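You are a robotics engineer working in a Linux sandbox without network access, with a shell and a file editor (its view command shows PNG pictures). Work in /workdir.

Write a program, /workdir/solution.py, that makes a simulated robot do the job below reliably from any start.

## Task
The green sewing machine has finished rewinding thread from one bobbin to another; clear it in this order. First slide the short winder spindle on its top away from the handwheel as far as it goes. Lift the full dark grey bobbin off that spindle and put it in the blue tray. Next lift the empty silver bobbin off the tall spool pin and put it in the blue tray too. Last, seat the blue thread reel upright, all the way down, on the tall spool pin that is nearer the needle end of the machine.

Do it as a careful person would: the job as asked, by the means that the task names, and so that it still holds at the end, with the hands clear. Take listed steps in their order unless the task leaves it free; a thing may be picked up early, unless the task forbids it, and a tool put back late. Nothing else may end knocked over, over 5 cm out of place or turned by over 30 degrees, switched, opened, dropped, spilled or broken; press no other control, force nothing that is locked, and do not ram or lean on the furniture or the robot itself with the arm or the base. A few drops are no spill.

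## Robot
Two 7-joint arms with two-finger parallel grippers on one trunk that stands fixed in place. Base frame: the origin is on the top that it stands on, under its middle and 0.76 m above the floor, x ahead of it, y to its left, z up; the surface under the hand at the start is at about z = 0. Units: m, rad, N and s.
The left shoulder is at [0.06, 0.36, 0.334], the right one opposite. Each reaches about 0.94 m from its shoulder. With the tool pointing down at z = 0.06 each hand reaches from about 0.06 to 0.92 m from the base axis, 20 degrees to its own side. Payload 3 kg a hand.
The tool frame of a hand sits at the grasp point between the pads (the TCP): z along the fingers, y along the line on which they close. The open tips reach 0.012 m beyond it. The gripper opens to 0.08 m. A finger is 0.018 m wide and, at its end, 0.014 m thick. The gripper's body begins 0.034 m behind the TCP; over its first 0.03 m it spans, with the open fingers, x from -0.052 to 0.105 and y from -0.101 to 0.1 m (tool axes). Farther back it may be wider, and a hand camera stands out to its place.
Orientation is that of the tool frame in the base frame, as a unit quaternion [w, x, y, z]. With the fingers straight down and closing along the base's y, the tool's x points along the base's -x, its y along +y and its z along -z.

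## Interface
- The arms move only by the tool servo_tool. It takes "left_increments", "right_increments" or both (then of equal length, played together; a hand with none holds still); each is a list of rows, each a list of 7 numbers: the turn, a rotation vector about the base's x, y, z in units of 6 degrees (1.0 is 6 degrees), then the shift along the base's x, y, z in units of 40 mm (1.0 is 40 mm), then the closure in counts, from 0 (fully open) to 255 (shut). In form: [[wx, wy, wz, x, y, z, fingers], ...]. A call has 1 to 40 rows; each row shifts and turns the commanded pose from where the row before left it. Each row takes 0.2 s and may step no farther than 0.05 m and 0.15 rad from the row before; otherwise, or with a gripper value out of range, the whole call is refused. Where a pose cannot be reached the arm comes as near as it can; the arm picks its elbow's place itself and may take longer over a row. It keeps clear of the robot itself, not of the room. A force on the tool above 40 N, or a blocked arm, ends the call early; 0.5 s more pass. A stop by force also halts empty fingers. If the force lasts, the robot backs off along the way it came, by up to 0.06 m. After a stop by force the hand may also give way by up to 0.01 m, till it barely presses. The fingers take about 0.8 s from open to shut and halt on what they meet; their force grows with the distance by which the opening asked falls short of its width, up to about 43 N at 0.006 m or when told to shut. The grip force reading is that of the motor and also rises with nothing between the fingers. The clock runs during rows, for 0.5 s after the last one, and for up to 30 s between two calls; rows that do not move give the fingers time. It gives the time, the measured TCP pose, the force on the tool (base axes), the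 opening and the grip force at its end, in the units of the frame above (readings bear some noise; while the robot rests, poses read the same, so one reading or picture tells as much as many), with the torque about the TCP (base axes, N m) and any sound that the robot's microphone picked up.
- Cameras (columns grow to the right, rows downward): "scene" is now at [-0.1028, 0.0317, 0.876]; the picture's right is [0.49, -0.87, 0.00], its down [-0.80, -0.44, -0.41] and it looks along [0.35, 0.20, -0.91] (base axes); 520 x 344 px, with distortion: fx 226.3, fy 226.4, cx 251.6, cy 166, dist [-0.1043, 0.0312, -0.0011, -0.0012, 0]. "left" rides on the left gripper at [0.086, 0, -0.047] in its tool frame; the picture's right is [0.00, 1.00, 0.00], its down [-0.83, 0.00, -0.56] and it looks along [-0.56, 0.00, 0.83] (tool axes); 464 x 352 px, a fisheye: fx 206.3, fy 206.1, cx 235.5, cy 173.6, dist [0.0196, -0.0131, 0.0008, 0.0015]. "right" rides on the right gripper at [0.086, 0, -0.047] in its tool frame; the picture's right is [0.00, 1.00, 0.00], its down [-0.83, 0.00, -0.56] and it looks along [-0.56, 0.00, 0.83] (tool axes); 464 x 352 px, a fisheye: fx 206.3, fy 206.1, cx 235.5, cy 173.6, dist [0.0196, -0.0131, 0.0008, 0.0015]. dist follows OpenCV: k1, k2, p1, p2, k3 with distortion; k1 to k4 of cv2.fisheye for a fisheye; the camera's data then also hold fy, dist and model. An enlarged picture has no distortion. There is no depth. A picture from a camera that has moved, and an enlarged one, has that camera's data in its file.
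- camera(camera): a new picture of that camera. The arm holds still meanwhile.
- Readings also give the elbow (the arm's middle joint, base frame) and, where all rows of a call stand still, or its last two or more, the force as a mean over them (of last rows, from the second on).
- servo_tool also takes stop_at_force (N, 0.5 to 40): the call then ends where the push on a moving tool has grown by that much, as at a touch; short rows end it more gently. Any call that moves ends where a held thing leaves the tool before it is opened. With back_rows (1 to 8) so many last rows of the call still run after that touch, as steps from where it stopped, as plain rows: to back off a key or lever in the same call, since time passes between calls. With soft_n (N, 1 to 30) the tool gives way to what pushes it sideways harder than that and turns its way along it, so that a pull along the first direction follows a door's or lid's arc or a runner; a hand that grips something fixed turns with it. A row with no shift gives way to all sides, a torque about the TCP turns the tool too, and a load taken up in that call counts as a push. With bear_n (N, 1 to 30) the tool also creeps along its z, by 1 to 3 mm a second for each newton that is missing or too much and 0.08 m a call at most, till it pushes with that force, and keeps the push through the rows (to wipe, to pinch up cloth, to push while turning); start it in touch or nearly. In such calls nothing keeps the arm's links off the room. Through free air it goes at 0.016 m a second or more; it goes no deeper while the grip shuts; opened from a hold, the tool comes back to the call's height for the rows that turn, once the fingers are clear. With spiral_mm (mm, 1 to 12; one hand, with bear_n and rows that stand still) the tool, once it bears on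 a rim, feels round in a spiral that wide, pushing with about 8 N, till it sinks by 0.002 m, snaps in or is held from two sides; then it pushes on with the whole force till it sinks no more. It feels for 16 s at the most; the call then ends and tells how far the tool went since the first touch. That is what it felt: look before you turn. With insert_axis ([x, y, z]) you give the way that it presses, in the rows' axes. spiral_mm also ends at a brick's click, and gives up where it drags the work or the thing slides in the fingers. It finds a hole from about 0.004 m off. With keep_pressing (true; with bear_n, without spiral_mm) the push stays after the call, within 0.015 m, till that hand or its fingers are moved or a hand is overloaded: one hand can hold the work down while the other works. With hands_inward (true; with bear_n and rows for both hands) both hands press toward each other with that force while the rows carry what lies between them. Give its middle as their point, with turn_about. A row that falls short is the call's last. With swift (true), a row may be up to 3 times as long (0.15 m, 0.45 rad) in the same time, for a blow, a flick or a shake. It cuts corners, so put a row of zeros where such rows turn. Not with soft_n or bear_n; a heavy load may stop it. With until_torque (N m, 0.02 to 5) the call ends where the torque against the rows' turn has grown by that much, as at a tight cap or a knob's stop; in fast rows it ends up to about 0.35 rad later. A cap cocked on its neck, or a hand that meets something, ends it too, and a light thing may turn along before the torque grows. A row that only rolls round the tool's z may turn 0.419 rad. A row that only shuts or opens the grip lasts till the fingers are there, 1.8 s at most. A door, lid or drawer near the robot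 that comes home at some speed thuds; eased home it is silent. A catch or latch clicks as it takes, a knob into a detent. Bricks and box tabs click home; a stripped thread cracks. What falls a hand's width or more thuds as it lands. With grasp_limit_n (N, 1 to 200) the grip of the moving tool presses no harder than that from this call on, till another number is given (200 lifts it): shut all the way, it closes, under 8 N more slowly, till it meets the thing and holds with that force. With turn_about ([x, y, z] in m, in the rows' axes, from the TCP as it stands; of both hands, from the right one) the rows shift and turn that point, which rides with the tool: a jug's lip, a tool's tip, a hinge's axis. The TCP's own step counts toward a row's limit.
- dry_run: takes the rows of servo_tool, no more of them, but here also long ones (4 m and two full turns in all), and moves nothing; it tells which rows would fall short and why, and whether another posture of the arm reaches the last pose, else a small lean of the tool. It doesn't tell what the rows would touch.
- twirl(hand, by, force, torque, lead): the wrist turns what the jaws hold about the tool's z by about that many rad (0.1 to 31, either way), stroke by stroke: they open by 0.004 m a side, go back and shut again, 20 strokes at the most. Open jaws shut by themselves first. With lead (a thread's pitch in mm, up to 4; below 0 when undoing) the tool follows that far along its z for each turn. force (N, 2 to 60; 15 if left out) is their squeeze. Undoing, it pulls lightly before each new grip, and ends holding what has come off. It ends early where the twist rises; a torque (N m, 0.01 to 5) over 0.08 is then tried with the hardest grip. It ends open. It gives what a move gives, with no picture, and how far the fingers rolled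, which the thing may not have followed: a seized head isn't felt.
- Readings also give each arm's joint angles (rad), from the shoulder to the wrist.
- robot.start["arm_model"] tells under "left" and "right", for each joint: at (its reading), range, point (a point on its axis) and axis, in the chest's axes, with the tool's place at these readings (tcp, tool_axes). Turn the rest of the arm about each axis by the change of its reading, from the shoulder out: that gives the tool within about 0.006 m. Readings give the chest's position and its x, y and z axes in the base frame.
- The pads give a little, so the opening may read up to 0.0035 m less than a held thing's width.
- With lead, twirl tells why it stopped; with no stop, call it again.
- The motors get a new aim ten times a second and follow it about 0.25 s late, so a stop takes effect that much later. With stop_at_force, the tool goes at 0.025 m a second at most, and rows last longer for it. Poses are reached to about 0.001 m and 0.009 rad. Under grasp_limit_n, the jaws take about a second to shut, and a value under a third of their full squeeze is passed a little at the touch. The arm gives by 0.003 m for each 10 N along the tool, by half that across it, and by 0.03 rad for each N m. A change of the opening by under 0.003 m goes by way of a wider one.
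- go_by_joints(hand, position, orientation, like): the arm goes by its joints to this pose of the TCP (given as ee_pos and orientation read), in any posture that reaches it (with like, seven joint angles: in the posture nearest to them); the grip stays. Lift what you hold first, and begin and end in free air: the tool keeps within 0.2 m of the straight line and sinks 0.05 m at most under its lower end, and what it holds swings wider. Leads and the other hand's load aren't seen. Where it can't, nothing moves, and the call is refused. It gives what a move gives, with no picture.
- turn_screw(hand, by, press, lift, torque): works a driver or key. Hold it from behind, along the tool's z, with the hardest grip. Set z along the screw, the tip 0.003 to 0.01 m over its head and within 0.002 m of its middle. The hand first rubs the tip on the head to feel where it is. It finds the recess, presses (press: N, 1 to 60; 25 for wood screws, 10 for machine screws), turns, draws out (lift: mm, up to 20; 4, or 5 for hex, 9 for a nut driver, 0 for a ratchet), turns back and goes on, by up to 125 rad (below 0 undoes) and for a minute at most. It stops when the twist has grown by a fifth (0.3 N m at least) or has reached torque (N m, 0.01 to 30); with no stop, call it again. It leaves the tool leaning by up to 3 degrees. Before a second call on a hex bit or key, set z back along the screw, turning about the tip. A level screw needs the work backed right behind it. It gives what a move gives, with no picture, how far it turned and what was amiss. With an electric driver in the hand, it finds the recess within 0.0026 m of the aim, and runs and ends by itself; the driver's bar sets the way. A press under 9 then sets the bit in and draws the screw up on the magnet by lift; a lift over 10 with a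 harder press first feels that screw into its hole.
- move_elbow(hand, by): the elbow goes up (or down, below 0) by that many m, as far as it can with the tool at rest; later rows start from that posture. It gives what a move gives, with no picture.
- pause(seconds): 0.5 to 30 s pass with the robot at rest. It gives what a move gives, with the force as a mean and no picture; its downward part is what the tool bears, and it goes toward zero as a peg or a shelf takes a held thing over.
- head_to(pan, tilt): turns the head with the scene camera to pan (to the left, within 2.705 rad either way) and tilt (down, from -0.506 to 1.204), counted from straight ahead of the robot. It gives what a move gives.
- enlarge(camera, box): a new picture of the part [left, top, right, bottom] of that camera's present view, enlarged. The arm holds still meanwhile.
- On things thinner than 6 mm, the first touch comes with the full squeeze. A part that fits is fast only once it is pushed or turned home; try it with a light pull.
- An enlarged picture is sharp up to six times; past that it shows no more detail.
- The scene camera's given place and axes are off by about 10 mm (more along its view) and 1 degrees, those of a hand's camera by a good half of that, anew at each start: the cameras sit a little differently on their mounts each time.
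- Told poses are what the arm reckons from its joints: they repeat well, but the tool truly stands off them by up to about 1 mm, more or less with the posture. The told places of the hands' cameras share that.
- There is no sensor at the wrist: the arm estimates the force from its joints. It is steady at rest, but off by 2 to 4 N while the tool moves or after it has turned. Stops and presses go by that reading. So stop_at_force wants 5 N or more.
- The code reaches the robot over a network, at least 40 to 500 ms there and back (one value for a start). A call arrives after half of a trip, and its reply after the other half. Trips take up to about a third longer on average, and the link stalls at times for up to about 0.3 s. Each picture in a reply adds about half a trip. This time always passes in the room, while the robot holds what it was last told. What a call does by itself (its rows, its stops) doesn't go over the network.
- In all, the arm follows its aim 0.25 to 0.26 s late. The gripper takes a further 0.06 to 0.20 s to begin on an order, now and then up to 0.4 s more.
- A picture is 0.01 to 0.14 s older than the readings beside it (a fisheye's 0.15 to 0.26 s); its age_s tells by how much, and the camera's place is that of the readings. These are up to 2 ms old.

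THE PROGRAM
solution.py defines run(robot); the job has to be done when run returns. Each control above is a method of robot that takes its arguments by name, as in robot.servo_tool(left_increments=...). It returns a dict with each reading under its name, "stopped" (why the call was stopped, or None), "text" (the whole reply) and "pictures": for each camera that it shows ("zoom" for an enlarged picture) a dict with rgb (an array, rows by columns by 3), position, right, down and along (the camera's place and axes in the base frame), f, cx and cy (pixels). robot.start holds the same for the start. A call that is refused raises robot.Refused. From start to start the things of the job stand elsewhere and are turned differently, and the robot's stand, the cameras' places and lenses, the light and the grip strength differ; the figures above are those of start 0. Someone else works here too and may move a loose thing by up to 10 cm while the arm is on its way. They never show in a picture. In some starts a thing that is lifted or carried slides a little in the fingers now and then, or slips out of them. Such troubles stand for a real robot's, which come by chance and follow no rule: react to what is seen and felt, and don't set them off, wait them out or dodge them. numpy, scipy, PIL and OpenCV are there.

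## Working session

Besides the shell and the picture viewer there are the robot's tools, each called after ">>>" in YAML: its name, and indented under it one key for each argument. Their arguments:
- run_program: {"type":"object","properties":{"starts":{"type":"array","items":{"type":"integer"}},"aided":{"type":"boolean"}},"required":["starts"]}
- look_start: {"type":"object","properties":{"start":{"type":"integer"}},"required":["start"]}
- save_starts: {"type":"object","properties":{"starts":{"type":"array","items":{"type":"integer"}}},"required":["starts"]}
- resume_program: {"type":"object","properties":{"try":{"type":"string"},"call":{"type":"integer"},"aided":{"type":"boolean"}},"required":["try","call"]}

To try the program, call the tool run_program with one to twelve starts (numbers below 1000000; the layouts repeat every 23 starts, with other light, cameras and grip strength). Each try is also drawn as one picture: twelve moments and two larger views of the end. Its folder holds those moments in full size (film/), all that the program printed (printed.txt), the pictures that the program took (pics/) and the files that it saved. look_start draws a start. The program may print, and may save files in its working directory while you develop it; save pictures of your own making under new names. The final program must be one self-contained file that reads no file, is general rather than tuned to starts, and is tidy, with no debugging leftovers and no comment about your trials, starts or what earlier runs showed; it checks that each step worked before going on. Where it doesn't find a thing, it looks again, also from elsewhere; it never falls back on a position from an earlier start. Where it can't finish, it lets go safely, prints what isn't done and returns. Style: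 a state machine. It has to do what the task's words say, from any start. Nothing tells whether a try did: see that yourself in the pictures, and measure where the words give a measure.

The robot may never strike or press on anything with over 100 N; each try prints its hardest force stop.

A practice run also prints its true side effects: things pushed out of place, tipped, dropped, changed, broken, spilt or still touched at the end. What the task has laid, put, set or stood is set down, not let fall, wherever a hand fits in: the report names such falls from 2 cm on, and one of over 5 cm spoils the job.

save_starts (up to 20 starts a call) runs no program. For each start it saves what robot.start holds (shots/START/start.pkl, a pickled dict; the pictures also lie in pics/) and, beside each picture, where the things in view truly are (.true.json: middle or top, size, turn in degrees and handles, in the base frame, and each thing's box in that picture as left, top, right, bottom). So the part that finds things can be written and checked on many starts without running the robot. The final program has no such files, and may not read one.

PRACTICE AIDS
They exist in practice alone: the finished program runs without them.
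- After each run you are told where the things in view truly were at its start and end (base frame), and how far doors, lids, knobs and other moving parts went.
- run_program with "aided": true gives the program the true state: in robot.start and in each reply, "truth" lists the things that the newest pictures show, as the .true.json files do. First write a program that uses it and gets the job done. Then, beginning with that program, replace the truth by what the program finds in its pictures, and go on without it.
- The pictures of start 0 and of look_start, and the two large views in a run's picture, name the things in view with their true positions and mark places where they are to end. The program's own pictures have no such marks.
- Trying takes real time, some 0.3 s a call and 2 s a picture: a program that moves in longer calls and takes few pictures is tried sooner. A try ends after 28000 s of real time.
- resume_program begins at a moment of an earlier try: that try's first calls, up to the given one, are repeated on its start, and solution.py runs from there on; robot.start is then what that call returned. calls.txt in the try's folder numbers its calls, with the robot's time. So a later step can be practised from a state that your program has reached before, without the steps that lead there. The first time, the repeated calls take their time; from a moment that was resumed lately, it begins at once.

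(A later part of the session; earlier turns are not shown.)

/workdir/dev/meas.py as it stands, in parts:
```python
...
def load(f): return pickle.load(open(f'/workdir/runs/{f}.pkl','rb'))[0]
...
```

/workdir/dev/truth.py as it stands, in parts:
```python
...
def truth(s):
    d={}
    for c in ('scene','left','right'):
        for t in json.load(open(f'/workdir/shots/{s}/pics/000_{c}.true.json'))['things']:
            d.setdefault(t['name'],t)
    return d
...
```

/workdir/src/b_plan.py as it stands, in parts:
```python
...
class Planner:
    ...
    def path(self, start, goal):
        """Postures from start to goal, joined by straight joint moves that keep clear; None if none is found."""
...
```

```bash
cd /workdir && ls -R src dev | head -50 && cat src/a_head.py && cat src/b_plan.py
```

```text
dev:
e1.py
e2.py
e3.py
e4.py
e5.py
emu.py
kin.py
lib.py
meas.py
mont.py
o0
o1
p1.out
p1.py
p2.py
p3.py
sph.py
truth.py

src:
a_head.py
b_plan.py
"""Clears the sewing machine after rewinding.

The winder spindle is slid to its stop, the full and the empty bobbin go into the tray, and the thread reel is
seated on the spool pin at the needle end. The job is a state machine (class Job); each state checks its result.
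Lengths are in metres; a hand's attitude is given as a yaw and a lean in degrees (see attitude).
"""
from dataclasses import dataclass

import cv2
import numpy as np
from scipy.optimize import least_squares
from scipy.spatial.transform import Rotation

UP = np.array([0.0, 0.0, 1.0])

# The machine, in its own frame: the origin on the table under the spool pin at the needle end, x toward its back,
# y from the handwheel toward the needle.
DECK_Z = 0.278
SEAT_Z = 0.279
SEAT_RADIUS = 0.012
PIN_TOP_Z = 0.343
PIN_RADIUS = 0.00275
NEEDLE_PIN = np.array([0.0, 0.0, 0.0])
WHEEL_PIN = np.array([0.0, -0.125, 0.0])
WINDER_ENGAGED = np.array([-0.028, -0.173, 0.0])
WINDER_TRAVEL = 0.011
WINDER_SEAT_Z = 0.281
MACHINE_BOXES = [
    ((-0.096, -0.218, 0.0), (0.050, 0.187, 0.066)),
    ((-0.074, -0.206, 0.0), (0.028, 0.187, 0.282)),
    ((-0.100, -0.196, 0.09), (-0.070, -0.095, 0.17)),
    ((-0.086, -0.140, 0.19), (-0.070, 0.120, 0.27)),
    ((-0.058, -0.228, 0.18), (0.018, -0.200, 0.258)),
    ((-0.045, 0.060, 0.27), (0.010, 0.120, 0.302)),
    ((0.000, -0.250, 0.0), (0.042, -0.210, 0.05)),
]

BOBBIN_RADIUS = 0.01025
BOBBIN_HEIGHT = 0.012
REEL_RADIUS = 0.0145
REEL_HEIGHT = 0.056
TRAY_HALF = np.array([0.040, 0.057])
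TRAY_FLOOR_Z = 0.003
TRAY_RIM_Z = 0.022


class Setback(Exception):
    """A step did not work out; the text says what was seen or felt."""


def unit(v):
    return v / np.linalg.norm(v, axis=-1, keepdims=True)


def at_height(point, z):
    return np.array([point[0], point[1], z])


def attitude(yaw, lean):
    """Tool axes with the jaws closing level. At yaw 0 they close along y and the hand leans toward +x,
    its camera uppermost."""
    angles = np.stack(np.broadcast_arrays(yaw, lean), axis=-1)
    return Rotation.from_euler("ZY", angles, degrees=True).as_matrix() @ np.diag([-1.0, 1.0, -1.0])


@dataclass
class Frame:
    """Where a thing stands on the table: an origin and a turn about z in degrees."""
    x: float
    y: float
    yaw: float

    @property
    def axes(self):
        c, s = np.cos(np.radians(self.yaw)), np.sin(np.radians(self.yaw))
        return np.array([[c, -s, 0.0], [s, c, 0.0], [0.0, 0.0, 1.0]])

    def outward(self, points):
        return np.asarray(points) @ self.axes.T + (self.x, self.y, 0.0)

    def inward(self, points):
        return (np.asarray(points) - (self.x, self.y, 0.0)) @ self.axes


# ---------------------------------------------------------------- the robot's shape, and ways round the things

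# Balls that cover the right arm's links: link, place from the shoulder at zero joint angles, radius.
LINK_BALLS = np.array([
    (1, 0, -.075, 0, .058), (1, 0, -.03, 0, .058), (1, 0, -.03, -.07, .06), (1, 0, 0, -.12, .06),
    (1, 0, 0, -.17, .06), (2, 0, .03, 0, .058), (2, 0, .075, 0, .058), (2, 0, .04, .07, .06), (2, 0, 0, .12, .06),
    (2, 0, 0, .17, .06), (3, 0, 0, .216, .06), (3, .02, .01, .256, .06), (3, .0825, .06, .316, .055),
    (3, .0825, .02, .316, .055), (4, .0825, -.02, .316, .055), (4, .0825, -.06, .316, .055),
    (4, .01, -.01, .376, .058), (4, 0, 0, .411, .058), (5, 0, 0, .48, .058), (5, 0, .04, .52, .045),
    (5, 0, .075, .56, .036), (5, 0, .085, .6, .036), (5, 0, .09, .645, .042), (5, 0, .08, .7, .054),
    (5, 0, .04, .7, .052), (6, 0, -.005, .7, .052), (6, -.045, 0, .69, .052), (6, -.088, 0, .665, .048),
    (6, -.088, 0, .71, .048), (6, -.088, 0, .745, .047), (7, -.088, 0, .775, .047)])
# Balls that cover the hand without its fingers, in the tool frame: body, wrist, cable, camera, rear box.
HAND_BALLS = np.array(
    [(0, y, -.052, .018) for y in np.linspace(-.084, .084, 9)]
    + [(0, y, -.088, .023) for y in np.linspace(-.08, .08, 7)]
    + [(0, side * .066, -.126, .025) for side in (-1, 1)] + [(0, side * .09, -.115, .015) for side in (-1, 1)]
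    + [(0, 0, -.105, .034), (.093, 0, -.058, .02), (.065, 0, -.08, .012)]
    + [(-.04, y, z, .017) for y in (-.01, .01) for z in (-.065, -.087)])
FINGER_BALLS = 4
LOAD_BALLS = 3
JOINT_MARGIN = 0.1
ROOMY = 0.03


def box_distance(points, low, high):
    return np.linalg.norm(np.maximum(0.0, np.maximum(low - points, points - high)), axis=-1)


def rod_distance(points, start, end):
    span = np.subtract(end, start)
    along = np.clip((points - start) @ span / (span @ span), 0.0, 1.0)
    return np.linalg.norm(points - start - along[..., None] * span, axis=-1)


def ball_gap(centres, radii, other_centres, other_radii):
    """The least gap between two sets of balls, for each of a batch of postures."""
    square = ((centres ** 2).sum(-1)[..., None] + (other_centres ** 2).sum(-1)[..., None, :]
              - 2 * centres @ np.swapaxes(other_centres, -1, -2))
    return (np.sqrt(np.maximum(square, 0.0)) - radii[:, None] - other_radii).min(axis=(-1, -2))


class Chain:
    """Kinematics of one arm. Every method takes a batch of postures."""

    def __init__(self, start, side):
        model = start["arm_model"][side]
        chest, axes = np.array(start["chest position"]), np.array(start["chest axes"])
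        self.rest = np.array(model["at"])
        self.low, self.high = np.array(model["range"]).T
        self.points = np.array(model["point"]) @ axes + chest
        self.axes = unit(np.array(model["axis"]) @ axes)
        self.tcp = np.array(model["tcp"]) @ axes + chest
        self.tool = Rotation.from_matrix((np.array(model["tool_axes"]) @ axes).T).as_matrix()
        self.shoulder = self.points[0]
        self.crosses = np.cross(np.eye(3), self.axes[:, None, :])
        self.ball_link = LINK_BALLS[:, 0].astype(int) - 1
        upright = LINK_BALLS[:, 1:4] * (1, -1 if side == "left" else 1, 1) + self.shoulder
        turns, shifts = self.links(np.zeros((1, 7)))
        self.ball_rest = np.einsum("kji,kj->ki", turns[0, self.ball_link], upright - shifts[0, self.ball_link])

    def links(self, q):
        """How far each link has turned and shifted from where the model has it."""
        turns, shifts = np.empty((len(q), 7, 3, 3)), np.empty((len(q), 7, 3))
        turn, shift = np.eye(3)[None], np.zeros((1, 3))
        for i, cross in enumerate(self.crosses):
            angle = (q[:, i] - self.rest[i])[:, None, None]
            joint = np.eye(3) + np.sin(angle) * cross + (1 - np.cos(angle)) * (cross @ cross)
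            shift = shift + (turn @ (self.points[i] - joint @ self.points[i])[..., None])[..., 0]
            turn = turn @ joint
            turns[:, i], shifts[:, i] = turn, shift
        return turns, shifts

    def tool_pose(self, q):
        turns, shifts = self.links(q)
        return turns[:, 6] @ self.tcp + shifts[:, 6], turns[:, 6] @ self.tool

    def solve(self, q, position, axes, steps, bounded=False):
        """Least-norm steps toward a tool pose, as the servo takes them. Gives the postures and which arrived."""
        for step in range(steps + 1):
            turns, shifts = self.links(q)
            tcp = turns[:, 6] @ self.tcp + shifts[:, 6]
            twist = Rotation.from_matrix(axes @ np.swapaxes(turns[:, 6] @ self.tool, 1, 2)).as_rotvec()
            error = np.hstack([position - tcp, twist])
            if step == steps:
                break
            joint_axes = (turns @ self.axes[..., None])[..., 0]
            joint_points = (turns @ self.points[..., None])[..., 0] + shifts
            jacobian = np.concatenate([np.cross(joint_axes, tcp[:, None] - joint_points), joint_axes], axis=2)
            pull = np.linalg.solve(np.swapaxes(jacobian, 1, 2) @ jacobian + 1e-4 * np.eye(6), error[..., None])
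            q = q + np.clip((jacobian @ pull)[..., 0], -0.5, 0.5)
            if bounded:
                q = np.clip(q, self.low + JOINT_MARGIN, self.high - JOINT_MARGIN)
        return q, np.abs(error * (1, 1, 1, 0.2, 0.2, 0.2)).max(axis=1) < 0.001

    def balls(self, q, tool_balls):
        """Centres and radii of the balls of the links, followed by those that ride with the tool."""
        turns, shifts = self.links(q)
        links = (turns[:, self.ball_link] @ self.ball_rest[..., None])[..., 0] + shifts[:, self.ball_link]
        tcp = turns[:, 6] @ self.tcp + shifts[:, 6]
        riding = tool_balls[:, :3] @ np.swapaxes(turns[:, 6] @ self.tool, 1, 2) + tcp[:, None]
        return np.concatenate([links, riding], axis=1), np.r_[LINK_BALLS[:, 4], tool_balls[:, 3]]


def finger_balls(opening):
    return np.array([(0, side * (opening / 2 + out), z, radius) for side in (-1, 1)
                     for out, z, radius in ((0.007, 0.003, 0.011), (0.015, -0.022, 0.013))])


@dataclass
class Reach:
    """A way to work at a point: the hand's attitude, the posture at the entry, and the room along the way in."""
    yaw: float
    lean: float
    entry: np.ndarray
    room: float
    merit: float

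    @property
    def axes(self):
        return attitude(self.yaw, self.lean)


class Planner:
    """Finds postures and joint paths for one arm that keep clear of the robot and of the things known."""

    def __init__(self, chain, tool_balls, other_chain, other_balls, machine, tray, reel):
        self.chain, self.tool_balls = chain, np.vstack([HAND_BALLS, tool_balls])
        self.feet = [at_height(c.shoulder, 0.0) for c in (chain, other_chain)]
        self.other_balls, self.machine, self.tray, self.reel = other_balls, machine, tray, reel
        self.random = np.random.default_rng()

    def room(self, q):
        """For each posture, the least gap to anything; negative where it touches or nears a joint's end."""
        centres, radii = self.chain.balls(q, self.tool_balls)
        trunk, wrist = np.searchsorted(self.chain.ball_link, (2, 4))
        points, sizes = centres[:, trunk:], radii[trunk:]
        gaps = [2 * (points[..., 2] - sizes) + sizes - 0.02,
                box_distance(points, (-0.14, -0.035, 0.06), (0.072, 0.035, 0.115)),
                rod_distance(points, (0, 0, 0), (0, 0, 0.03)) - 0.056,
                rod_distance(points, (0.005, 0, 0.11), (-0.135, 0, 0.87)) - 0.026,
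                np.linalg.norm(points - (-0.12, 0, 0.9), axis=-1) - 0.11]
        for foot in self.feet:
            gaps.append(box_distance(points - foot, (-0.155, -0.096, 0.0), (0.03, 0.096, 0.022)))
            gaps.append(box_distance(points - foot, (-0.135, -0.072, 0.0), (0.0, 0.072, 0.1)))
            gaps.append(rod_distance(points - foot, (0, 0, -0.05), (0, 0, 0.08)) - 0.073)
        if self.machine:
            local = self.machine.inward(points)
            gaps += [box_distance(local, low, high) for low, high in MACHINE_BOXES]
            gaps += [rod_distance(local, pin, pin + PIN_TOP_Z * UP) for pin in (NEEDLE_PIN, WHEEL_PIN)]
        if self.tray:
            gaps.append(box_distance(self.tray.inward(points), np.r_[-TRAY_HALF, 0], np.r_[TRAY_HALF, TRAY_RIM_Z])
                        + 0.01)
        if self.reel is not None:
            gaps.append(rod_distance(points, at_height(self.reel, 0.0), at_height(self.reel, REEL_HEIGHT - 0.008))
                        - REEL_RADIUS - 0.003)
        return np.min([(np.min(gaps, axis=0) - sizes).min(axis=1),
                       ball_gap(centres[:, wrist:], radii[wrist:], centres[:, :trunk], radii[:trunk]) - 0.005,
                       ball_gap(points, sizes, *self.other_balls) - 0.01,
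                       0.2 * (np.minimum(q - self.chain.low, self.high_gap(q)).min(axis=1) - JOINT_MARGIN / 2)],
                      axis=0)

    def high_gap(self, q):
        return self.chain.high - q

    def follow(self, q, position, axes, way):
        """The postures in which a straight servo move by `way` ends, and the least room along it."""
        room = self.room(q)
        steps = max(1, int(np.ceil(np.linalg.norm(way, axis=-1).max() / 0.02)))
        for share in np.linspace(0, 1, steps + 1)[1:]:
            q, arrived = self.chain.solve(q, position + share * way, axes, 2)
            room = np.minimum(room, np.where(arrived, self.room(q), -1.0))
        return q, room

    def reaches(self, now, place, yaws, leans, rise, yaw_play=0.0, count=600):
        """Ways to come straight down by `rise` to the TCP position place(axes), the best first."""
        chain, random = self.chain, self.random
        yaw = random.choice(yaws, count) + random.uniform(-yaw_play, yaw_play, count)
        lean = random.choice(leans, count)
        q = random.uniform((-0.6, -0.9, -1.2, 1.4, -1.4, 0.2, -3.3), (2.2, 0.9, 1.2, 2.8, 1.4, 2.2, 1.8), (count, 7))
        q[::3, :6] = now[:6]
        kept = np.empty((0, 18))
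        for search in range(4):
            axes = attitude(yaw, lean)
            q, arrived = chain.solve(q, place(axes), axes, 14 if search == 0 else 6, bounded=True)
            arrived[arrived] = self.room(q[arrived]) > -0.015 if arrived.any() else False
            if arrived.any():
                q, yaw, lean, axes = q[arrived], yaw[arrived], lean[arrived], axes[arrived]
                entry, room = self.follow(q, place(axes), axes, rise * UP)
                slack = np.minimum(q - chain.low, chain.high - q).min(axis=1)
                merit = (np.minimum(room, ROOMY) + 0.01 * np.minimum(slack, 0.5)
                         - 0.002 * np.linalg.norm(entry - now, axis=1))
                kept = np.vstack([kept, np.c_[yaw, lean, room, merit, q, entry]])
                kept = kept[np.argsort(-kept[:, 3])[:60]]
            if not len(kept):
                return []
            parents = kept[random.integers(len(kept), size=count // 3)]
            yaw = parents[:, 0] + (random.normal(0, 6, len(parents)) if yaw_play else 0.0)
            lean, q = parents[:, 1], parents[:, 4:11] + random.normal(0, 0.25, (len(parents), 7))
        return [Reach(row[0], row[1], row[11:], row[2], row[3]) for row in kept]

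    def free(self, start, end, margin):
        shares = np.linspace(0, 1, 2 + int(np.abs(end - start).max() / 0.025))[1:, None]
        return self.room(start + shares * (end - start)).min() >= margin

    def path(self, start, goal):
        """Postures from start to goal, joined by straight joint moves that keep clear; None if none is found."""
        margin = min(0.025, self.room(np.array([start, goal])).min() - 0.003)
        if self.free(start, goal, margin):
            return [goal]
        trees = [[(start, None)], [(goal, None)]]
        low = np.maximum(np.minimum(start, goal) - 0.9, self.chain.low + JOINT_MARGIN)
        high = np.minimum(np.maximum(start, goal) + 0.9, self.chain.high - JOINT_MARGIN)
        for attempt in range(1200):
            growing, other = trees[attempt % 2], trees[1 - attempt % 2]
            tip = self.grow(growing, self.random.uniform(low, high), margin, 1)
            met = tip and self.grow(other, tip[0], margin, 20)
            if met and np.allclose(met[0], tip[0]):
                halves = [[], []]
                for half, node in zip(halves, (met, tip) if attempt % 2 else (tip, met)):
                    while node:
                        half.append(node[0])
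                        node = node[1]
                return self.shorten(halves[0][::-1] + halves[1][1:], margin)[1:]
        return None

    def grow(self, tree, target, margin, steps):
        node = tree[np.argmin(np.linalg.norm([q for q, _ in tree] - target, axis=1))]
        newest = None
        for _ in range(steps):
            distance = np.linalg.norm(target - node[0])
            q = node[0] + (target - node[0]) * min(1.0, 0.35 / max(distance, 1e-9))
            if not self.free(node[0], q, margin):
                break
            newest = node = (q, node)
            tree.append(node)
            if distance <= 0.35:
                break
        return newest

    def shorten(self, path, margin):
        """Drops the corners that aren't needed and pulls the rest toward the straight way."""
        for _ in range(6):
            i = 0
            while i < len(path) - 2:
                j = next(j for j in range(len(path) - 1, i, -1) if j == i + 1 or self.free(path[i], path[j], margin))
                path = path[:i + 1] + path[j:]
                i += 1
            for i in range(1, len(path) - 1):
                for joints in list(np.eye(7)) + [np.ones(7)]:
                    q = path[i] + 0.4 * joints * ((path[i - 1] + path[i + 1]) / 2 - path[i])
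                    if self.free(path[i - 1], q, margin) and self.free(q, path[i + 1], margin):
                        path[i] = q
        return path
```

```bash
cd /workdir && cat dev/lib.py dev/truth.py dev/meas.py dev/mont.py dev/p3.py; cat shots/0/pics/*.true.json | head -150
```

```text
import numpy as np, cv2, pickle, json
from scipy.spatial.transform import Rotation as Rot
def quat2R(q): return Rot.from_quat([q[1],q[2],q[3],q[0]]).as_matrix()
def R2quat(R):
    q=Rot.from_matrix(R).as_quat(); return [float(q[3]),float(q[0]),float(q[1]),float(q[2])]
DOWN=np.diag([-1.,1.,-1.])
def Rz(a): return Rot.from_euler('z',a,degrees=True).as_matrix()
def Ry(a): return Rot.from_euler('y',a,degrees=True).as_matrix()
def Rx(a): return Rot.from_euler('x',a,degrees=True).as_matrix()
class Bot:
    def __init__(s,robot):
        s.r=robot; s.last=robot.start; s.grip={'left':0,'right':0}; s.n=0
    def pose(s,h): return np.array(s.last[h+'_ee_pos']),quat2R(s.last[h+'_orientation'])
    def rows(s,h,p,R,step=0.045,rstep=0.14,frm=None):
        p0,R0=frm or s.pose(h)
        d=np.array(p)-p0; w=Rot.from_matrix(R@R0.T).as_rotvec()
        n=max(1,int(np.ceil(max(np.linalg.norm(d)/step,np.linalg.norm(w)/rstep))))
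        return [list(map(float,np.r_[np.degrees(w/n)/6,d/n/0.04,s.grip[h]]))]*n
    def servo(s,h,rows,**k):
        for i in range(0,len(rows),40):
            s.last=s.r.servo_tool(**{h+'_increments':rows[i:i+40]},**k)
            if s.last['stopped']: print('STOP',s.last['stopped']); break
        return s.last
    def move(s,h,p,R=None,step=0.045,**k):
        if R is None: R=s.pose(h)[1]
        s.servo(h,s.rows(h,p,R,step),**k)
        q,Q=s.pose(h); print('move',h,np.round(p,4),'err',np.round(q-p,4),round(np.degrees(Rot.from_matrix(Q@R.T).magnitude()),2),'q',s.last[h+'_joint angles'],'F',s.last[h+'_ft_force'])
    def close(s,h,c,**k):
        s.grip[h]=c; return s.servo(h,[[0,0,0,0,0,0,c]],**k)
    def save(s,name,pic):
        cv2.imwrite(name+'.png',np.asarray(pic['rgb'])[:,:,::-1]); 
        pickle.dump(({k:v for k,v in pic.items()},{k:v for k,v in s.last.items() if k!='pictures'}),open(name+'.pkl','wb'))
    def cam(s,c,name):
        r=s.r.camera(camera=c); s.save(name,r['pictures'][c]); return r['pictures'][c]
    def zoom(s,c,box,name):
        r=s.r.enlarge(camera=c,box=[int(b) for b in box]); s.save(name,r['pictures']['zoom']); return r['pictures']['zoom']
def proj(pic,P):
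    P=np.atleast_2d(P)-np.array(pic['position']); C=P@np.array([pic['right'],pic['down'],pic['along']]).T
    f=pic['f']; fy=pic.get('fy',f); m=pic.get('model'); d=pic.get('dist')
    x,y=C[:,0]/C[:,2],C[:,1]/C[:,2]; r2=x*x+y*y
    if m=='fisheye':
        r=np.hypot(C[:,0],C[:,1]); t=np.arctan2(r,C[:,2]); td=t*(1+d[0]*t**2+d[1]*t**4+d[2]*t**6+d[3]*t**8); x,y=C[:,0]*td/np.maximum(r,1e-9),C[:,1]*td/np.maximum(r,1e-9)
    elif m=='radial':
        k=1+d[0]*r2+d[1]*r2**2+d[4]*r2**3; x,y=x*k+2*d[2]*x*y+d[3]*(r2+2*x*x),y*k+d[2]*(r2+2*y*y)+2*d[3]*x*y
    return np.c_[f*x+pic['cx'],fy*y+pic['cy']]
import json,pickle,glob,numpy as np,sys
def truth(s):
    d={}
    for c in ('scene','left','right'):
        for t in json.load(open(f'/workdir/shots/{s}/pics/000_{c}.true.json'))['things']:
            d.setdefault(t['name'],t)
    return d
if __name__=='__main__':
  for s in range(23):
    d=truth(s); st=pickle.load(open(f'shots/{s}/start.pkl','rb'))
    print('--',s,st['left_ee_pos'],st['right_ee_pos'],st['head pan, tilt'],st['chest position'],st['pictures']['scene']['position'])
    for k,t in d.items():
        print('   ',k.replace('green sewing machine','gsm'),t.get('centre',t.get('top')),t.get('size',''),t.get('yaw',''),t.get('axis',''),t.get('now',''))
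from lib import *
np.set_printoptions(precision=4,suppress=True,linewidth=160)
def load(f): return pickle.load(open(f'/workdir/runs/{f}.pkl','rb'))[0]
def ray(pic,uv):
    uv=np.atleast_2d(np.array(uv,float)); K=np.array([[pic['f'],0,pic['cx']],[0,pic.get('fy',pic['f']),pic['cy']],[0,0,1]]); m=pic.get('model')
    if m=='fisheye': xy=cv2.fisheye.undistortPoints(uv[None],K,np.array(pic['dist']))[0]
    else: xy=cv2.undistortPoints(uv[None],K,np.array(pic['dist']) if m else None).reshape(-1,2)
    d=np.c_[xy,np.ones(len(xy))]@np.array([pic['right'],pic['down'],pic['along']]); return d/np.linalg.norm(d,axis=1)[:,None]
def tri(obs):
    A=0;b=0
    for f,uv in obs:
        p=load(f);d=ray(p,uv)[0];M=np.eye(3)-np.outer(d,d);A=A+M;b=b+M@p['position']
    return np.linalg.solve(A,b)
def plane(f,uv,ax,val):
    p=load(f);d=ray(p,uv)[0];return p['position']+d*(val-p['position'][ax])/d[ax]
if __name__=='__main__':
    r='005_start0/'
    print('plate',tri([(r+'m0z',(230,118)),(r+'m2',(289,170)),(r+'m1',(101,115))]))
    for uv in ((345,178),(380,232),(412,285)): print('pole',plane(r+'m2',uv,1,0))
    for uv in ((75,121),(10,108)): print('pole',plane(r+'m1',uv,1,0))
    print('plate back',plane(r+'m2',(395,170),1,0.0))
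    print('foot',plane(r+'m0z',(224,28),2,0),plane(r+'m0z',(173,85),0,0),plane(r+'m0z',(277,85),0,0))
    m=r+'m4m'
    for n,uv,y in (('bedfront',(295,78),.14),('bedfront top',(295,112),.14),('bedback',(170,108),.14),('pillarfront',(275,115),.15),('dial',(299,195),.22),('lever',(294,152),.165),('topfront',(276,328),.15),('topback',(177,328),.15),('wheel',(225,257),.13),('wheelL',(184,257),.135),('wheelR',(266,257),.135)): print(n,plane(m,uv,1,y))
    for uv in ((1572-1392,1022-928),(1590-1392,1010-928)): print(plane(m,uv,1,.13))
    for uv in ((73+1100-1000+0,0),): pass
import sys,cv2,numpy as np,os
def mont(out,files,cols=3,size=None):
    ims=[cv2.imread(f) if isinstance(f,str) else f for f in files]
    if size: ims=[cv2.resize(i,(size,int(i.shape[0]*size/i.shape[1])),interpolation=cv2.INTER_AREA if i.shape[1]>size else cv2.INTER_CUBIC) for i in ims]
    H=max(i.shape[0] for i in ims);W=max(i.shape[1] for i in ims)
    o=np.zeros((H*((len(ims)+cols-1)//cols),W*cols,3),np.uint8)
    for k,i in enumerate(ims):
        i=i.copy()
        if isinstance(files[k],str): cv2.putText(i,os.path.basename(files[k])[:-4],(3,14),0,0.5,(0,255,255),1)
        o[k//cols*H:k//cols*H+i.shape[0],k%cols*W:k%cols*W+i.shape[1]]=i
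    cv2.imwrite(out,o)
if __name__=='__main__':
    mont('/workdir/view/m.png',sys.argv[3:],int(sys.argv[1]),int(sys.argv[2]) or None)
import pickle,time,sys,os
os.environ['OPENBLAS_NUM_THREADS']='1'
exec(open('/workdir/src/a_head.py').read()+open('/workdir/src/b_plan.py').read())
from truth import truth
np.set_printoptions(precision=2,suppress=True,linewidth=160)
st=pickle.load(open('/workdir/shots/0/start.pkl','rb'))
ch={h:Chain(st,h) for h in ('left','right')}
PARK={'left':np.array([-1.3,-.2,0,1.7,0,1.6,0]),'right':np.array([-.2,-.3,0,1.8,0,1.6,0])}
print([ch[h].tool_pose(PARK[h][None])[0] for h in ch])
for s in range(int(sys.argv[1]),23,2):
    d=truth(s);pin=d['empty bobbin']['centre'];reel=np.array(d['thread reel']['centre']);t=d['blue bobbin tray']['top']
    M=Frame(pin[0],pin[1],0);T=Frame(t[0],t[1],-5);out=f'{s} {reel[:2]}'
    for h,o,leans in (('left','right',[30]),('left','right',[-30,-15,0,15,45,60]),('right','left',[-30,-15,0,15,30,45,60])):
        c,r=ch[o].balls(PARK[o][None],HAND_BALLS)
        P=Planner(ch[h],finger_balls(.05),ch[o],(c[0],r),M,T,None);t0=time.time()
        R=P.reaches(PARK[h],lambda a:at_height(reel,.044),np.arange(0,360,10),leans,.06,5,1500)
        if R:
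            r=R[0];t1=time.time();path=P.path(PARK[h],r.entry) if r.room>.005 else None
            out+=f' | {h[0]} lean {r.lean:.0f} yaw {r.yaw:.0f} room {r.room*1000:.0f} n{len(path) if path else 0} {t1-t0:.1f}+{time.time()-t1:.1f}s'
        else: out+=' | -'
    print(out,flush=True)
{"time_s": 0.0, "things": [{"name": "bobbin", "centre": [0.362, 0.179, 0.287], "size": [0.02, 0.02, 0.012], "yaw": 0.0, "tilt": 0, "foot_top_z": [0.281, 0.293], "box": [109, 130, 121, 143]}, {"name": "blue bobbin tray", "top": [0.23, 0.02, 0.003], "size": [0.108, 0.074], "yaw": 85.0}, {"name": "empty bobbin", "centre": [0.39, 0.352, 0.285], "size": [0.02, 0.02, 0.012], "yaw": 0.0, "tilt": 0, "foot_top_z": [0.279, 0.291], "box": [193, 139, 204, 152]}, {"name": "thread reel", "centre": [-0.037, 0.205, 0.028], "size": [0.029, 0.029, 0.056], "yaw": 20.0, "tilt": 0, "foot_top_z": [0.0, 0.056]}, {"name": "green sewing machine left spool pin", "top": [0.39, 0.352, 0.279], "size": [0.024, 0.024], "yaw": -90.0}, {"name": "green sewing machine carry grip", "centre": [0.368, 0.288, 0.28], "handles": [[0.378, 0.288, 0.28]], "moves": "turns", "axis": [0.0, -1.0, 0.0], "pivot": [0.348, 0.29, 0.28], "now": -0.0, "shut_open": [0.0, 90.0], "box": [145, 123, 185, 141]}, {"name": "green sewing machine handwheel", "centre": [0.37, 0.137, 0.218], "handles": [[0.37, 0.136, 0.218]], "moves": "turns", "axis": [0.0, -1.0, 0.0], "pivot": [0.37, 0.14, 0.218], "now": -0.0, "shut_open": [0.0, 360.0], "box": [103, 122, 111, 143]}, {"name": "green sewing machine tension dial", "centre": [0.315, 0.383, 0.228], "handles": [[0.314, 0.383, 0.228]], "moves": "turns", "axis": [1.0, 0.0, 0.0], "pivot": [0.32, 0.383, 0.228], "now": 60.0, "shut_open": [0.0, 180.0], "box": [208, 94, 223, 103]}, {"name": "green sewing machine stitch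 length slider", "centre": [0.314, 0.229, 0.223], "handles": [[0.312, 0.229, 0.223]], "moves": "slides", "axis": [0.0, -1.0, 0.0], "now": 0.022, "shut_open": [0.0, 0.033], "box": [140, 99, 148, 107]}]}{"time_s": 0.0, "things": [{"name": "bobbin", "centre": [0.362, 0.179, 0.287], "size": [0.02, 0.02, 0.012], "yaw": 0.0, "tilt": 0, "foot_top_z": [0.281, 0.293], "box": [327, 70, 345, 85]}, {"name": "blue bobbin tray", "top": [0.23, 0.02, 0.003], "size": [0.108, 0.074], "yaw": 85.0}, {"name": "empty bobbin", "centre": [0.39, 0.352, 0.285], "size": [0.02, 0.02, 0.012], "yaw": 0.0, "tilt": 0, "foot_top_z": [0.279, 0.291], "box": [400, 100, 414, 115]}, {"name": "thread reel", "centre": [-0.037, 0.205, 0.028], "size": [0.029, 0.029, 0.056], "yaw": 20.0, "tilt": 0, "foot_top_z": [0.0, 0.056]}, {"name": "green sewing machine left spool pin", "top": [0.39, 0.352, 0.279], "size": [0.024, 0.024], "yaw": -90.0}, {"name": "green sewing machine carry grip", "centre": [0.368, 0.288, 0.28], "handles": [[0.378, 0.288, 0.28]], "moves": "turns", "axis": [0.0, -1.0, 0.0], "pivot": [0.348, 0.29, 0.28], "now": -0.0, "shut_open": [0.0, 90.0], "box": [364, 71, 405, 101]}, {"name": "green sewing machine handwheel", "centre": [0.37, 0.137, 0.218], "handles": [[0.37, 0.136, 0.218]], "moves": "turns", "axis": [0.0, -1.0, 0.0], "pivot": [0.37, 0.14, 0.218], "now": -0.0, "shut_open": [0.0, 360.0], "box": [285, 52, 313, 94]}, {"name": "green sewing machine tension dial", "centre": [0.315, 0.383, 0.228], "handles": [[0.314, 0.383, 0.228]], "moves": "turns", "axis": [1.0, 0.0, 0.0], "pivot": [0.32, 0.383, 0.228], "now": 60.0, "shut_open": [0.0, 180.0], "box": [399, 63, 414, 74]}, {"name": "green sewing machine stitch length slider", "centre": [0.314, 0.229, 0.223], "handles": [[0.312, 0.229, 0.223]], "moves":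 "slides", "axis": [0.0, -1.0, 0.0], "now": 0.022, "shut_open": [0.0, 0.033], "box": [341, 46, 352, 56]}]}{"time_s": 0.0, "things": [{"name": "bobbin", "centre": [0.362, 0.179, 0.287], "size": [0.02, 0.02, 0.012], "yaw": 0.0, "tilt": 0, "foot_top_z": [0.281, 0.293], "box": [281, 103, 288, 112]}, {"name": "blue bobbin tray", "top": [0.23, 0.02, 0.003], "size": [0.108, 0.074], "yaw": 85.0}, {"name": "empty bobbin", "centre": [0.39, 0.352, 0.285], "size": [0.02, 0.02, 0.012], "yaw": 0.0, "tilt": 0, "foot_top_z": [0.279, 0.291], "box": [240, 80, 246, 87]}, {"name": "thread reel", "centre": [-0.037, 0.205, 0.028], "size": [0.029, 0.029, 0.056], "yaw": 20.0, "tilt": 0, "foot_top_z": [0.0, 0.056], "box": [219, 221, 229, 231]}, {"name": "green sewing machine left spool pin", "top": [0.39, 0.352, 0.279], "size": [0.024, 0.024], "yaw": -90.0}, {"name": "green sewing machine carry grip", "centre": [0.368, 0.288, 0.28], "handles": [[0.378, 0.288, 0.28]], "moves": "turns", "axis": [0.0, -1.0, 0.0], "pivot": [0.348, 0.29, 0.28], "now": -0.0, "shut_open": [0.0, 90.0], "box": [243, 89, 268, 104]}, {"name": "green sewing machine handwheel", "centre": [0.37, 0.137, 0.218], "handles": [[0.37, 0.136, 0.218]], "moves": "turns", "axis": [0.0, -1.0, 0.0], "pivot": [0.37, 0.14, 0.218], "now": -0.0, "shut_open": [0.0, 360.0], "box": [287, 112, 301, 132]}, {"name": "green sewing machine tension dial", "centre": [0.315, 0.383, 0.228], "handles": [[0.314, 0.383, 0.228]], "moves": "turns", "axis": [1.0, 0.0, 0.0], "pivot": [0.32, 0.383, 0.228], "now": 60.0, "shut_open": [0.0, 180.0], "box": [223, 102, 231, 110]}, {"name": "green sewing machine stitch length slider", "centre": [0.314, 0.229, 0.223], "handles": [[0.312, 0.229, 0.223]], "moves": "slides", "axis": [0.0, -1.0, 0.0], "now": 0.022, "shut_open":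 [0.0, 0.033]}]}
```

View /workdir/start0/pics/000_scene.png

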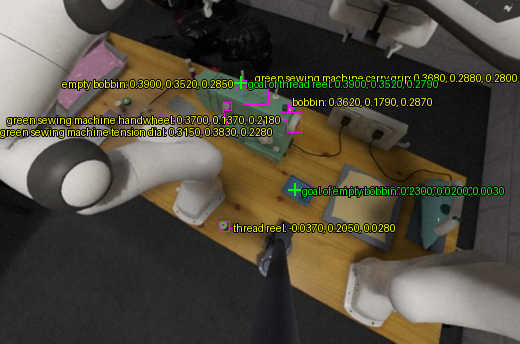

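```bash
cd /workdir && ls runs runs/004_start0 runs/006_start0 runs/006_start0/pics; cat dev/e4.py; python3 - <<'E'
import sys; sys.path.insert(0,'dev')
from truth import truth
import pickle
for s in range(23):
    d=truth(s); st=pickle.load(open(f'shots/{s}/start.pkl','rb'))
    print(s,d['empty bobbin']['centre'][:2],d['thread reel']['centre'][:2] if 'thread reel' in d else None,st['left_ee_pos'],st['right_ee_pos'],st['head pan, tilt'])
E
```

```text
runs:
003_start0
004_start0
005_start0
006_start0
007_start0

runs/004_start0:
calls.txt
f0.pkl
f0.png
f0m.pkl
f0m.png
f0p.pkl
f0p.png
f1.pkl
f1.png
f1z.pkl
f1z.png
f2.pkl
f2.png
f2z.pkl
f2z.png
film
film.png
m0.pkl
m0.png
m1.pkl
m1.png
m2.pkl
m2.png
m3.pkl
m3.png
m4.pkl
m4.png
pics
printed.txt
solution.py
v0.pkl
v0.png
v0A.pkl
v0A.png
v0B.pkl
v0B.png
v0W.pkl
v0W.png
v1.pkl
v1.png
v1A.pkl
v1A.png
v1B.pkl
v1B.png
v1W.pkl
v1W.png
v2.pkl
v2.png
v2A.pkl
v2A.png
v2B.pkl
v2B.png
v2W.pkl
v2W.png
v3.pkl
v3.png
v3A.pkl
v3A.png
v3B.pkl
v3B.png
v3W.pkl
v3W.png
v4.pkl
v4.png
v4A.pkl
v4A.png
v4B.pkl
v4B.png
v4W.pkl
v4W.png
v5.pkl
v5.png
v5A.pkl
v5A.png
v5B.pkl
v5B.png
v5W.pkl
v5W.png
v6.pkl
v6.png
v6A.pkl
v6A.png
v6B.pkl
v6B.png
v6W.pkl
v6W.png

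runs/006_start0:
a0.pkl
a0.png
a0_w.pkl
a0_w.png
a0r_w.pkl
a0r_w.png
a1.pkl
a1.png
a1_w.pkl
a1_w.png
a1r_w.pkl
a1r_w.png
a2.pkl
a2.png
a2_w.pkl
a2_w.png
a2r_w.pkl
a2r_w.png
calls.txt
film
film.png
g0_w.pkl
g0_w.png
g1_w.pkl
g1_w.png
pics
printed.txt
solution.py
t0.pkl
t0.png
t0_w.pkl
t0_w.png
t1.pkl
t1.png
t1_w.pkl
t1_w.png
t2.pkl
t2.png
t2_w.pkl
t2_w.png
t3.pkl
t3.png
t3_w.pkl
t3_w.png
t4.pkl
t4.png
t4_w.pkl
t4_w.png
w0.pkl
w0.png
w0_w.pkl
w0_w.png
w1.pkl
w1.png
w1_w.pkl
w1_w.png
w2.pkl
w2.png
w2_w.pkl
w2_w.png
w3_w.pkl
w3_w.png
w4.pkl
w4.png
w4_w.pkl
w4_w.png

runs/006_start0/pics:
000_left.json
000_left.png
000_right.json
000_right.png
000_scene.json
000_scene.png
005_right.json
005_right.png
008_right.json
008_right.png
014_left.json
014_left.png
015_zoom.json
015_zoom.png
017_left.json
017_left.png
018_zoom.json
018_zoom.png
021_left.json
021_left.png
022_zoom.json
022_zoom.png
033_right.json
033_right.png
044_left.json
044_left.png
045_zoom.json
045_zoom.png
049_left.json
049_left.png
050_zoom.json
050_zoom.png
052_left.json
052_left.png
053_zoom.json
053_zoom.png
056_left.json
056_left.png
058_zoom.json
058_zoom.png
063_left.json
063_left.png
064_zoom.json
064_zoom.png
065_right.json
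065_right.png
067_left.json
067_left.png
068_zoom.json
068_zoom.png
069_right.json
069_right.png
083_left.json
083_left.png
084_zoom.json
084_zoom.png
085_right.json
085_right.png
090_left.json
090_left.png
091_zoom.json
091_zoom.png
096_left.json
096_left.png
097_zoom.json
097_zoom.png
def run(robot):
    b=Bot(robot)
    def z(c,P,half,name):
        pic=b.cam(c,name+'_w')
        u,v=proj(pic,P)[0]; 
        try: return b.zoom(c,[max(0,u-half),max(0,v-half),min(463,u+half),min(351,v+half)],name)
        except robot.Refused as e: print(name,e)
    def show(t): print(t,{k:b.last[k] for k in ('t','stopped','left_ee_pos','left_ft_force','left_torque','left_gripper_width','left_grasp_force')})
    O=lambda y,l: Rz(y)@Ry(l)@DOWN
    b.move('right',[.36,-.25,.45],O(90,0))
    b.move('right',[.36,-.2,.36],O(90,50))
    b.move('left',[.36,.1,.42],O(-90,0))
    z('right',[.36,.1,.52],75,'g0')
    b.move('left',[.36,.1,.42],O(0,0))
    z('right',[.36,.1,.52],75,'g1')
    b.move('right',[.42,-.2,.36],O(90,50))
    W=np.array([.362,.179,.2945])
    q=b.last['left_joint angles']; t=b.last['t']
    b.last=robot.go_by_joints(hand='left',position=list(W+[0,0,.08]),orientation=R2quat(O(-90,0)),like=[.4,-.6,.1,2.5,.1,1.3,-1.1]); print(b.last['t']-t,b.last['text'])
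    b.close('left',135)
    b.move('left',W+[0,0,.02],O(-90,0)); z('left',W,60,'w0')
    b.move('left',W,O(-90,0),step=.01); show('down'); z('left',W,60,'w1')
    b.close('left',255,grasp_limit_n=20); show('grip'); b.last=robot.pause(seconds=.5); show('rest'); z('left',W,60,'w2')
    for i in range(8):
        b.servo('left',[[0,0,0,0,.002/.04,0,255]]+[[0,0,0,0,0,0,255]]*2); show('slide')
        if abs(b.last['left_ft_force'][1])>12: break
    z('right',W,39,'w3')
    b.servo('left',[[0,0,0,0,(.190-b.last['left_ee_pos'][1]-.0012)/.04,0,255]]+[[0,0,0,0,0,0,255]]*2); show('relax')
    for i in range(6):
        b.servo('left',[[0,0,0,0,0,.003/.04,255]]+[[0,0,0,0,0,0,255]]*2); show('lift')
    b.move('left',W+[0,.011,.07]); z('left',b.pose('left')[0],50,'w4')
    b.move('left',[.26,.05,.37],O(-95,0))
    b.move('left',[.23,.024,.04],O(-95,0)); z('left',[.23,.02,0],80,'t0')
    b.move('left',[.23,.024,.010],O(-95,0),step=.005,stop_at_force=6); show('set'); z('left',[.23,.02,0],80,'t1')
    b.close('left',160); show('open')
    b.move('left',[.23,.024,.08]); z('left',[.23,.02,0],80,'t2')
    b.move('left',[.26,.05,.42],O(-90,0))
    A=np.array([.39,.352,.2955])
    b.grip['left']=135
    b.move('left',A+[0.02,0,.1],O(0,40))
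    b.move('left',A+[0,0,.02],O(0,40)); z('left',A,60,'a0'); z('right',A+[0,0,.02],39,'a0r')
    b.move('left',A,O(0,40),step=.01); show('down'); z('left',A,60,'a1');z('right',A+[0,0,.02],39,'a1r')
    b.close('left',255,grasp_limit_n=20); show('grip'); b.last=robot.pause(seconds=.5); show('rest')
    for i in range(8):
        b.servo('left',[[0,0,0,0,0,.005/.04,255]]*2+[[0,0,0,0,0,0,255]]*2); show('lift')
    z('left',b.pose('left')[0],50,'a2');z('right',b.pose('left')[0],39,'a2r')
    b.move('right',[.36,-.35,.45],O(45,0))
    b.move('left',[.28,.05,.42],O(-95,40))
    b.move('left',[.233,.053,.05],O(-95,40)); z('left',[.23,.02,0],80,'t3')
    b.move('left',[.233,.053,.012],O(-95,40),step=.005,stop_at_force=6); show('set')
    b.close('left',160); show('open')
    b.move('left',[.233,.053,.1]); z('left',[.23,.02,0],80,'t4')
0 [0.39, 0.352] [-0.037, 0.205] [0.2977, 0.4216, 0.585] [0.4102, 0.0259, 0.5503] [0.506, 1.154]
1 [0.39, 0.352] [0.312, 0.087] [0.3312, 0.4469, 0.562] [0.4047, 0.0716, 0.6161] [0.503, 0.977]
2 [0.39, 0.302] [0.243, 0.238] [0.3491, 0.3757, 0.5464] [0.4853, 0.0101, 0.5408] [0.049, 1.154]
3 [0.34, 0.402] [0.017, 0.162] [0.3413, 0.4642, 0.6117] [0.3338, 0.0372, 0.5557] [0.855, 1.03]
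4 [0.39, 0.352] [0.356, 0.073] [0.3214, 0.4844, 0.5942] [0.3342, 0.0283, 0.5285] [0.106, 1.044]
5 [0.39, 0.302] [0.252, 0.097] [0.3705, 0.477, 0.553] [0.3333, 0.0402, 0.5275] [0.478, 1.101]
6 [0.39, 0.302] [0.191, 0.078] [0.4085, 0.3989, 0.5951] [0.3344, 0.0265, 0.6304] [0.15, 1.031]
7 [0.39, 0.402] [0.203, 0.194] [0.3841, 0.581, 0.6049] [0.3329, 0.0443, 0.5777] [0.82, 0.908]
8 [0.39, 0.302] [0.086, 0.093] [0.3557, 0.4066, 0.567] [0.408, 0.0434, 0.5996] [-0.056, 1.15]
9 [0.39, 0.452] [0.044, 0.129] [0.409, 0.5502, 0.5951] [0.3341, 0.0341, 0.5449] [0.567, 1.012]
10 [0.39, 0.302] [0.251, 0.105] [0.35, 0.435, 0.5618] [0.4096, 0.0294, 0.5972] [0.677, 1.052]
11 [0.34, 0.402] [0.039, 0.188] [0.3487, 0.492, 0.6322] [0.4096, 0.0322, 0.6046] [0.197, 1.035]
12 [0.39, 0.352] [0.112, 0.205] [0.365, 0.4187, 0.5409] [0.3331, 0.0443, 0.6105] [0.737, 1.03]
13 [0.39, 0.352] [0.108, 0.072] [0.2909, 0.4352, 0.5556] [0.4107, 0.0001, 0.6136] [0.468, 0.941]
14 [0.39, 0.302] [0.207, 0.231] [0.3687, 0.4533, 0.5445] [0.4086, 0.0428, 0.5966] [0.168, 0.977]
15 [0.39, 0.352] [0.16, 0.197] [0.4539, 0.5246, 0.5815] [0.4097, 0.0202, 0.5915] [0.257, 1.07]
16 [0.39, 0.402] [0.038, 0.176] [0.3846, 0.4856, 0.547] [0.3343, 0.0295, 0.5565] [0.925, 0.981]
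17 [0.34, 0.402] [0.061, 0.221] [0.4435, 0.4679, 0.6016] [0.3318, 0.0495, 0.5359] [0.466, 0.934]
18 [0.39, 0.402] [0.066, 0.202] [0.3473, 0.5138, 0.5411] [0.4102, 0.0014, 0.5857] [0.298, 1.068]
19 [0.34, 0.402] [0.28, 0.107] [0.4236, 0.4715, 0.5531] [0.4103, 0.0144, 0.5842] [0.323, 1.086]
20 [0.39, 0.352] [0.151, 0.25] [0.307, 0.4487, 0.5263] [0.3336, 0.0395, 0.5287] [0.335, 0.948]
21 [0.34, 0.402] [0.064, 0.063] [0.2943, 0.4285, 0.5825] [0.4093, 0.0272, 0.6027] [0.389, 1.04]
22 [0.39, 0.352] [0.137, 0.172] [0.4091, 0.5136, 0.5807] [0.3343, 0.0339, 0.5732] [0.602, 1.035]
```

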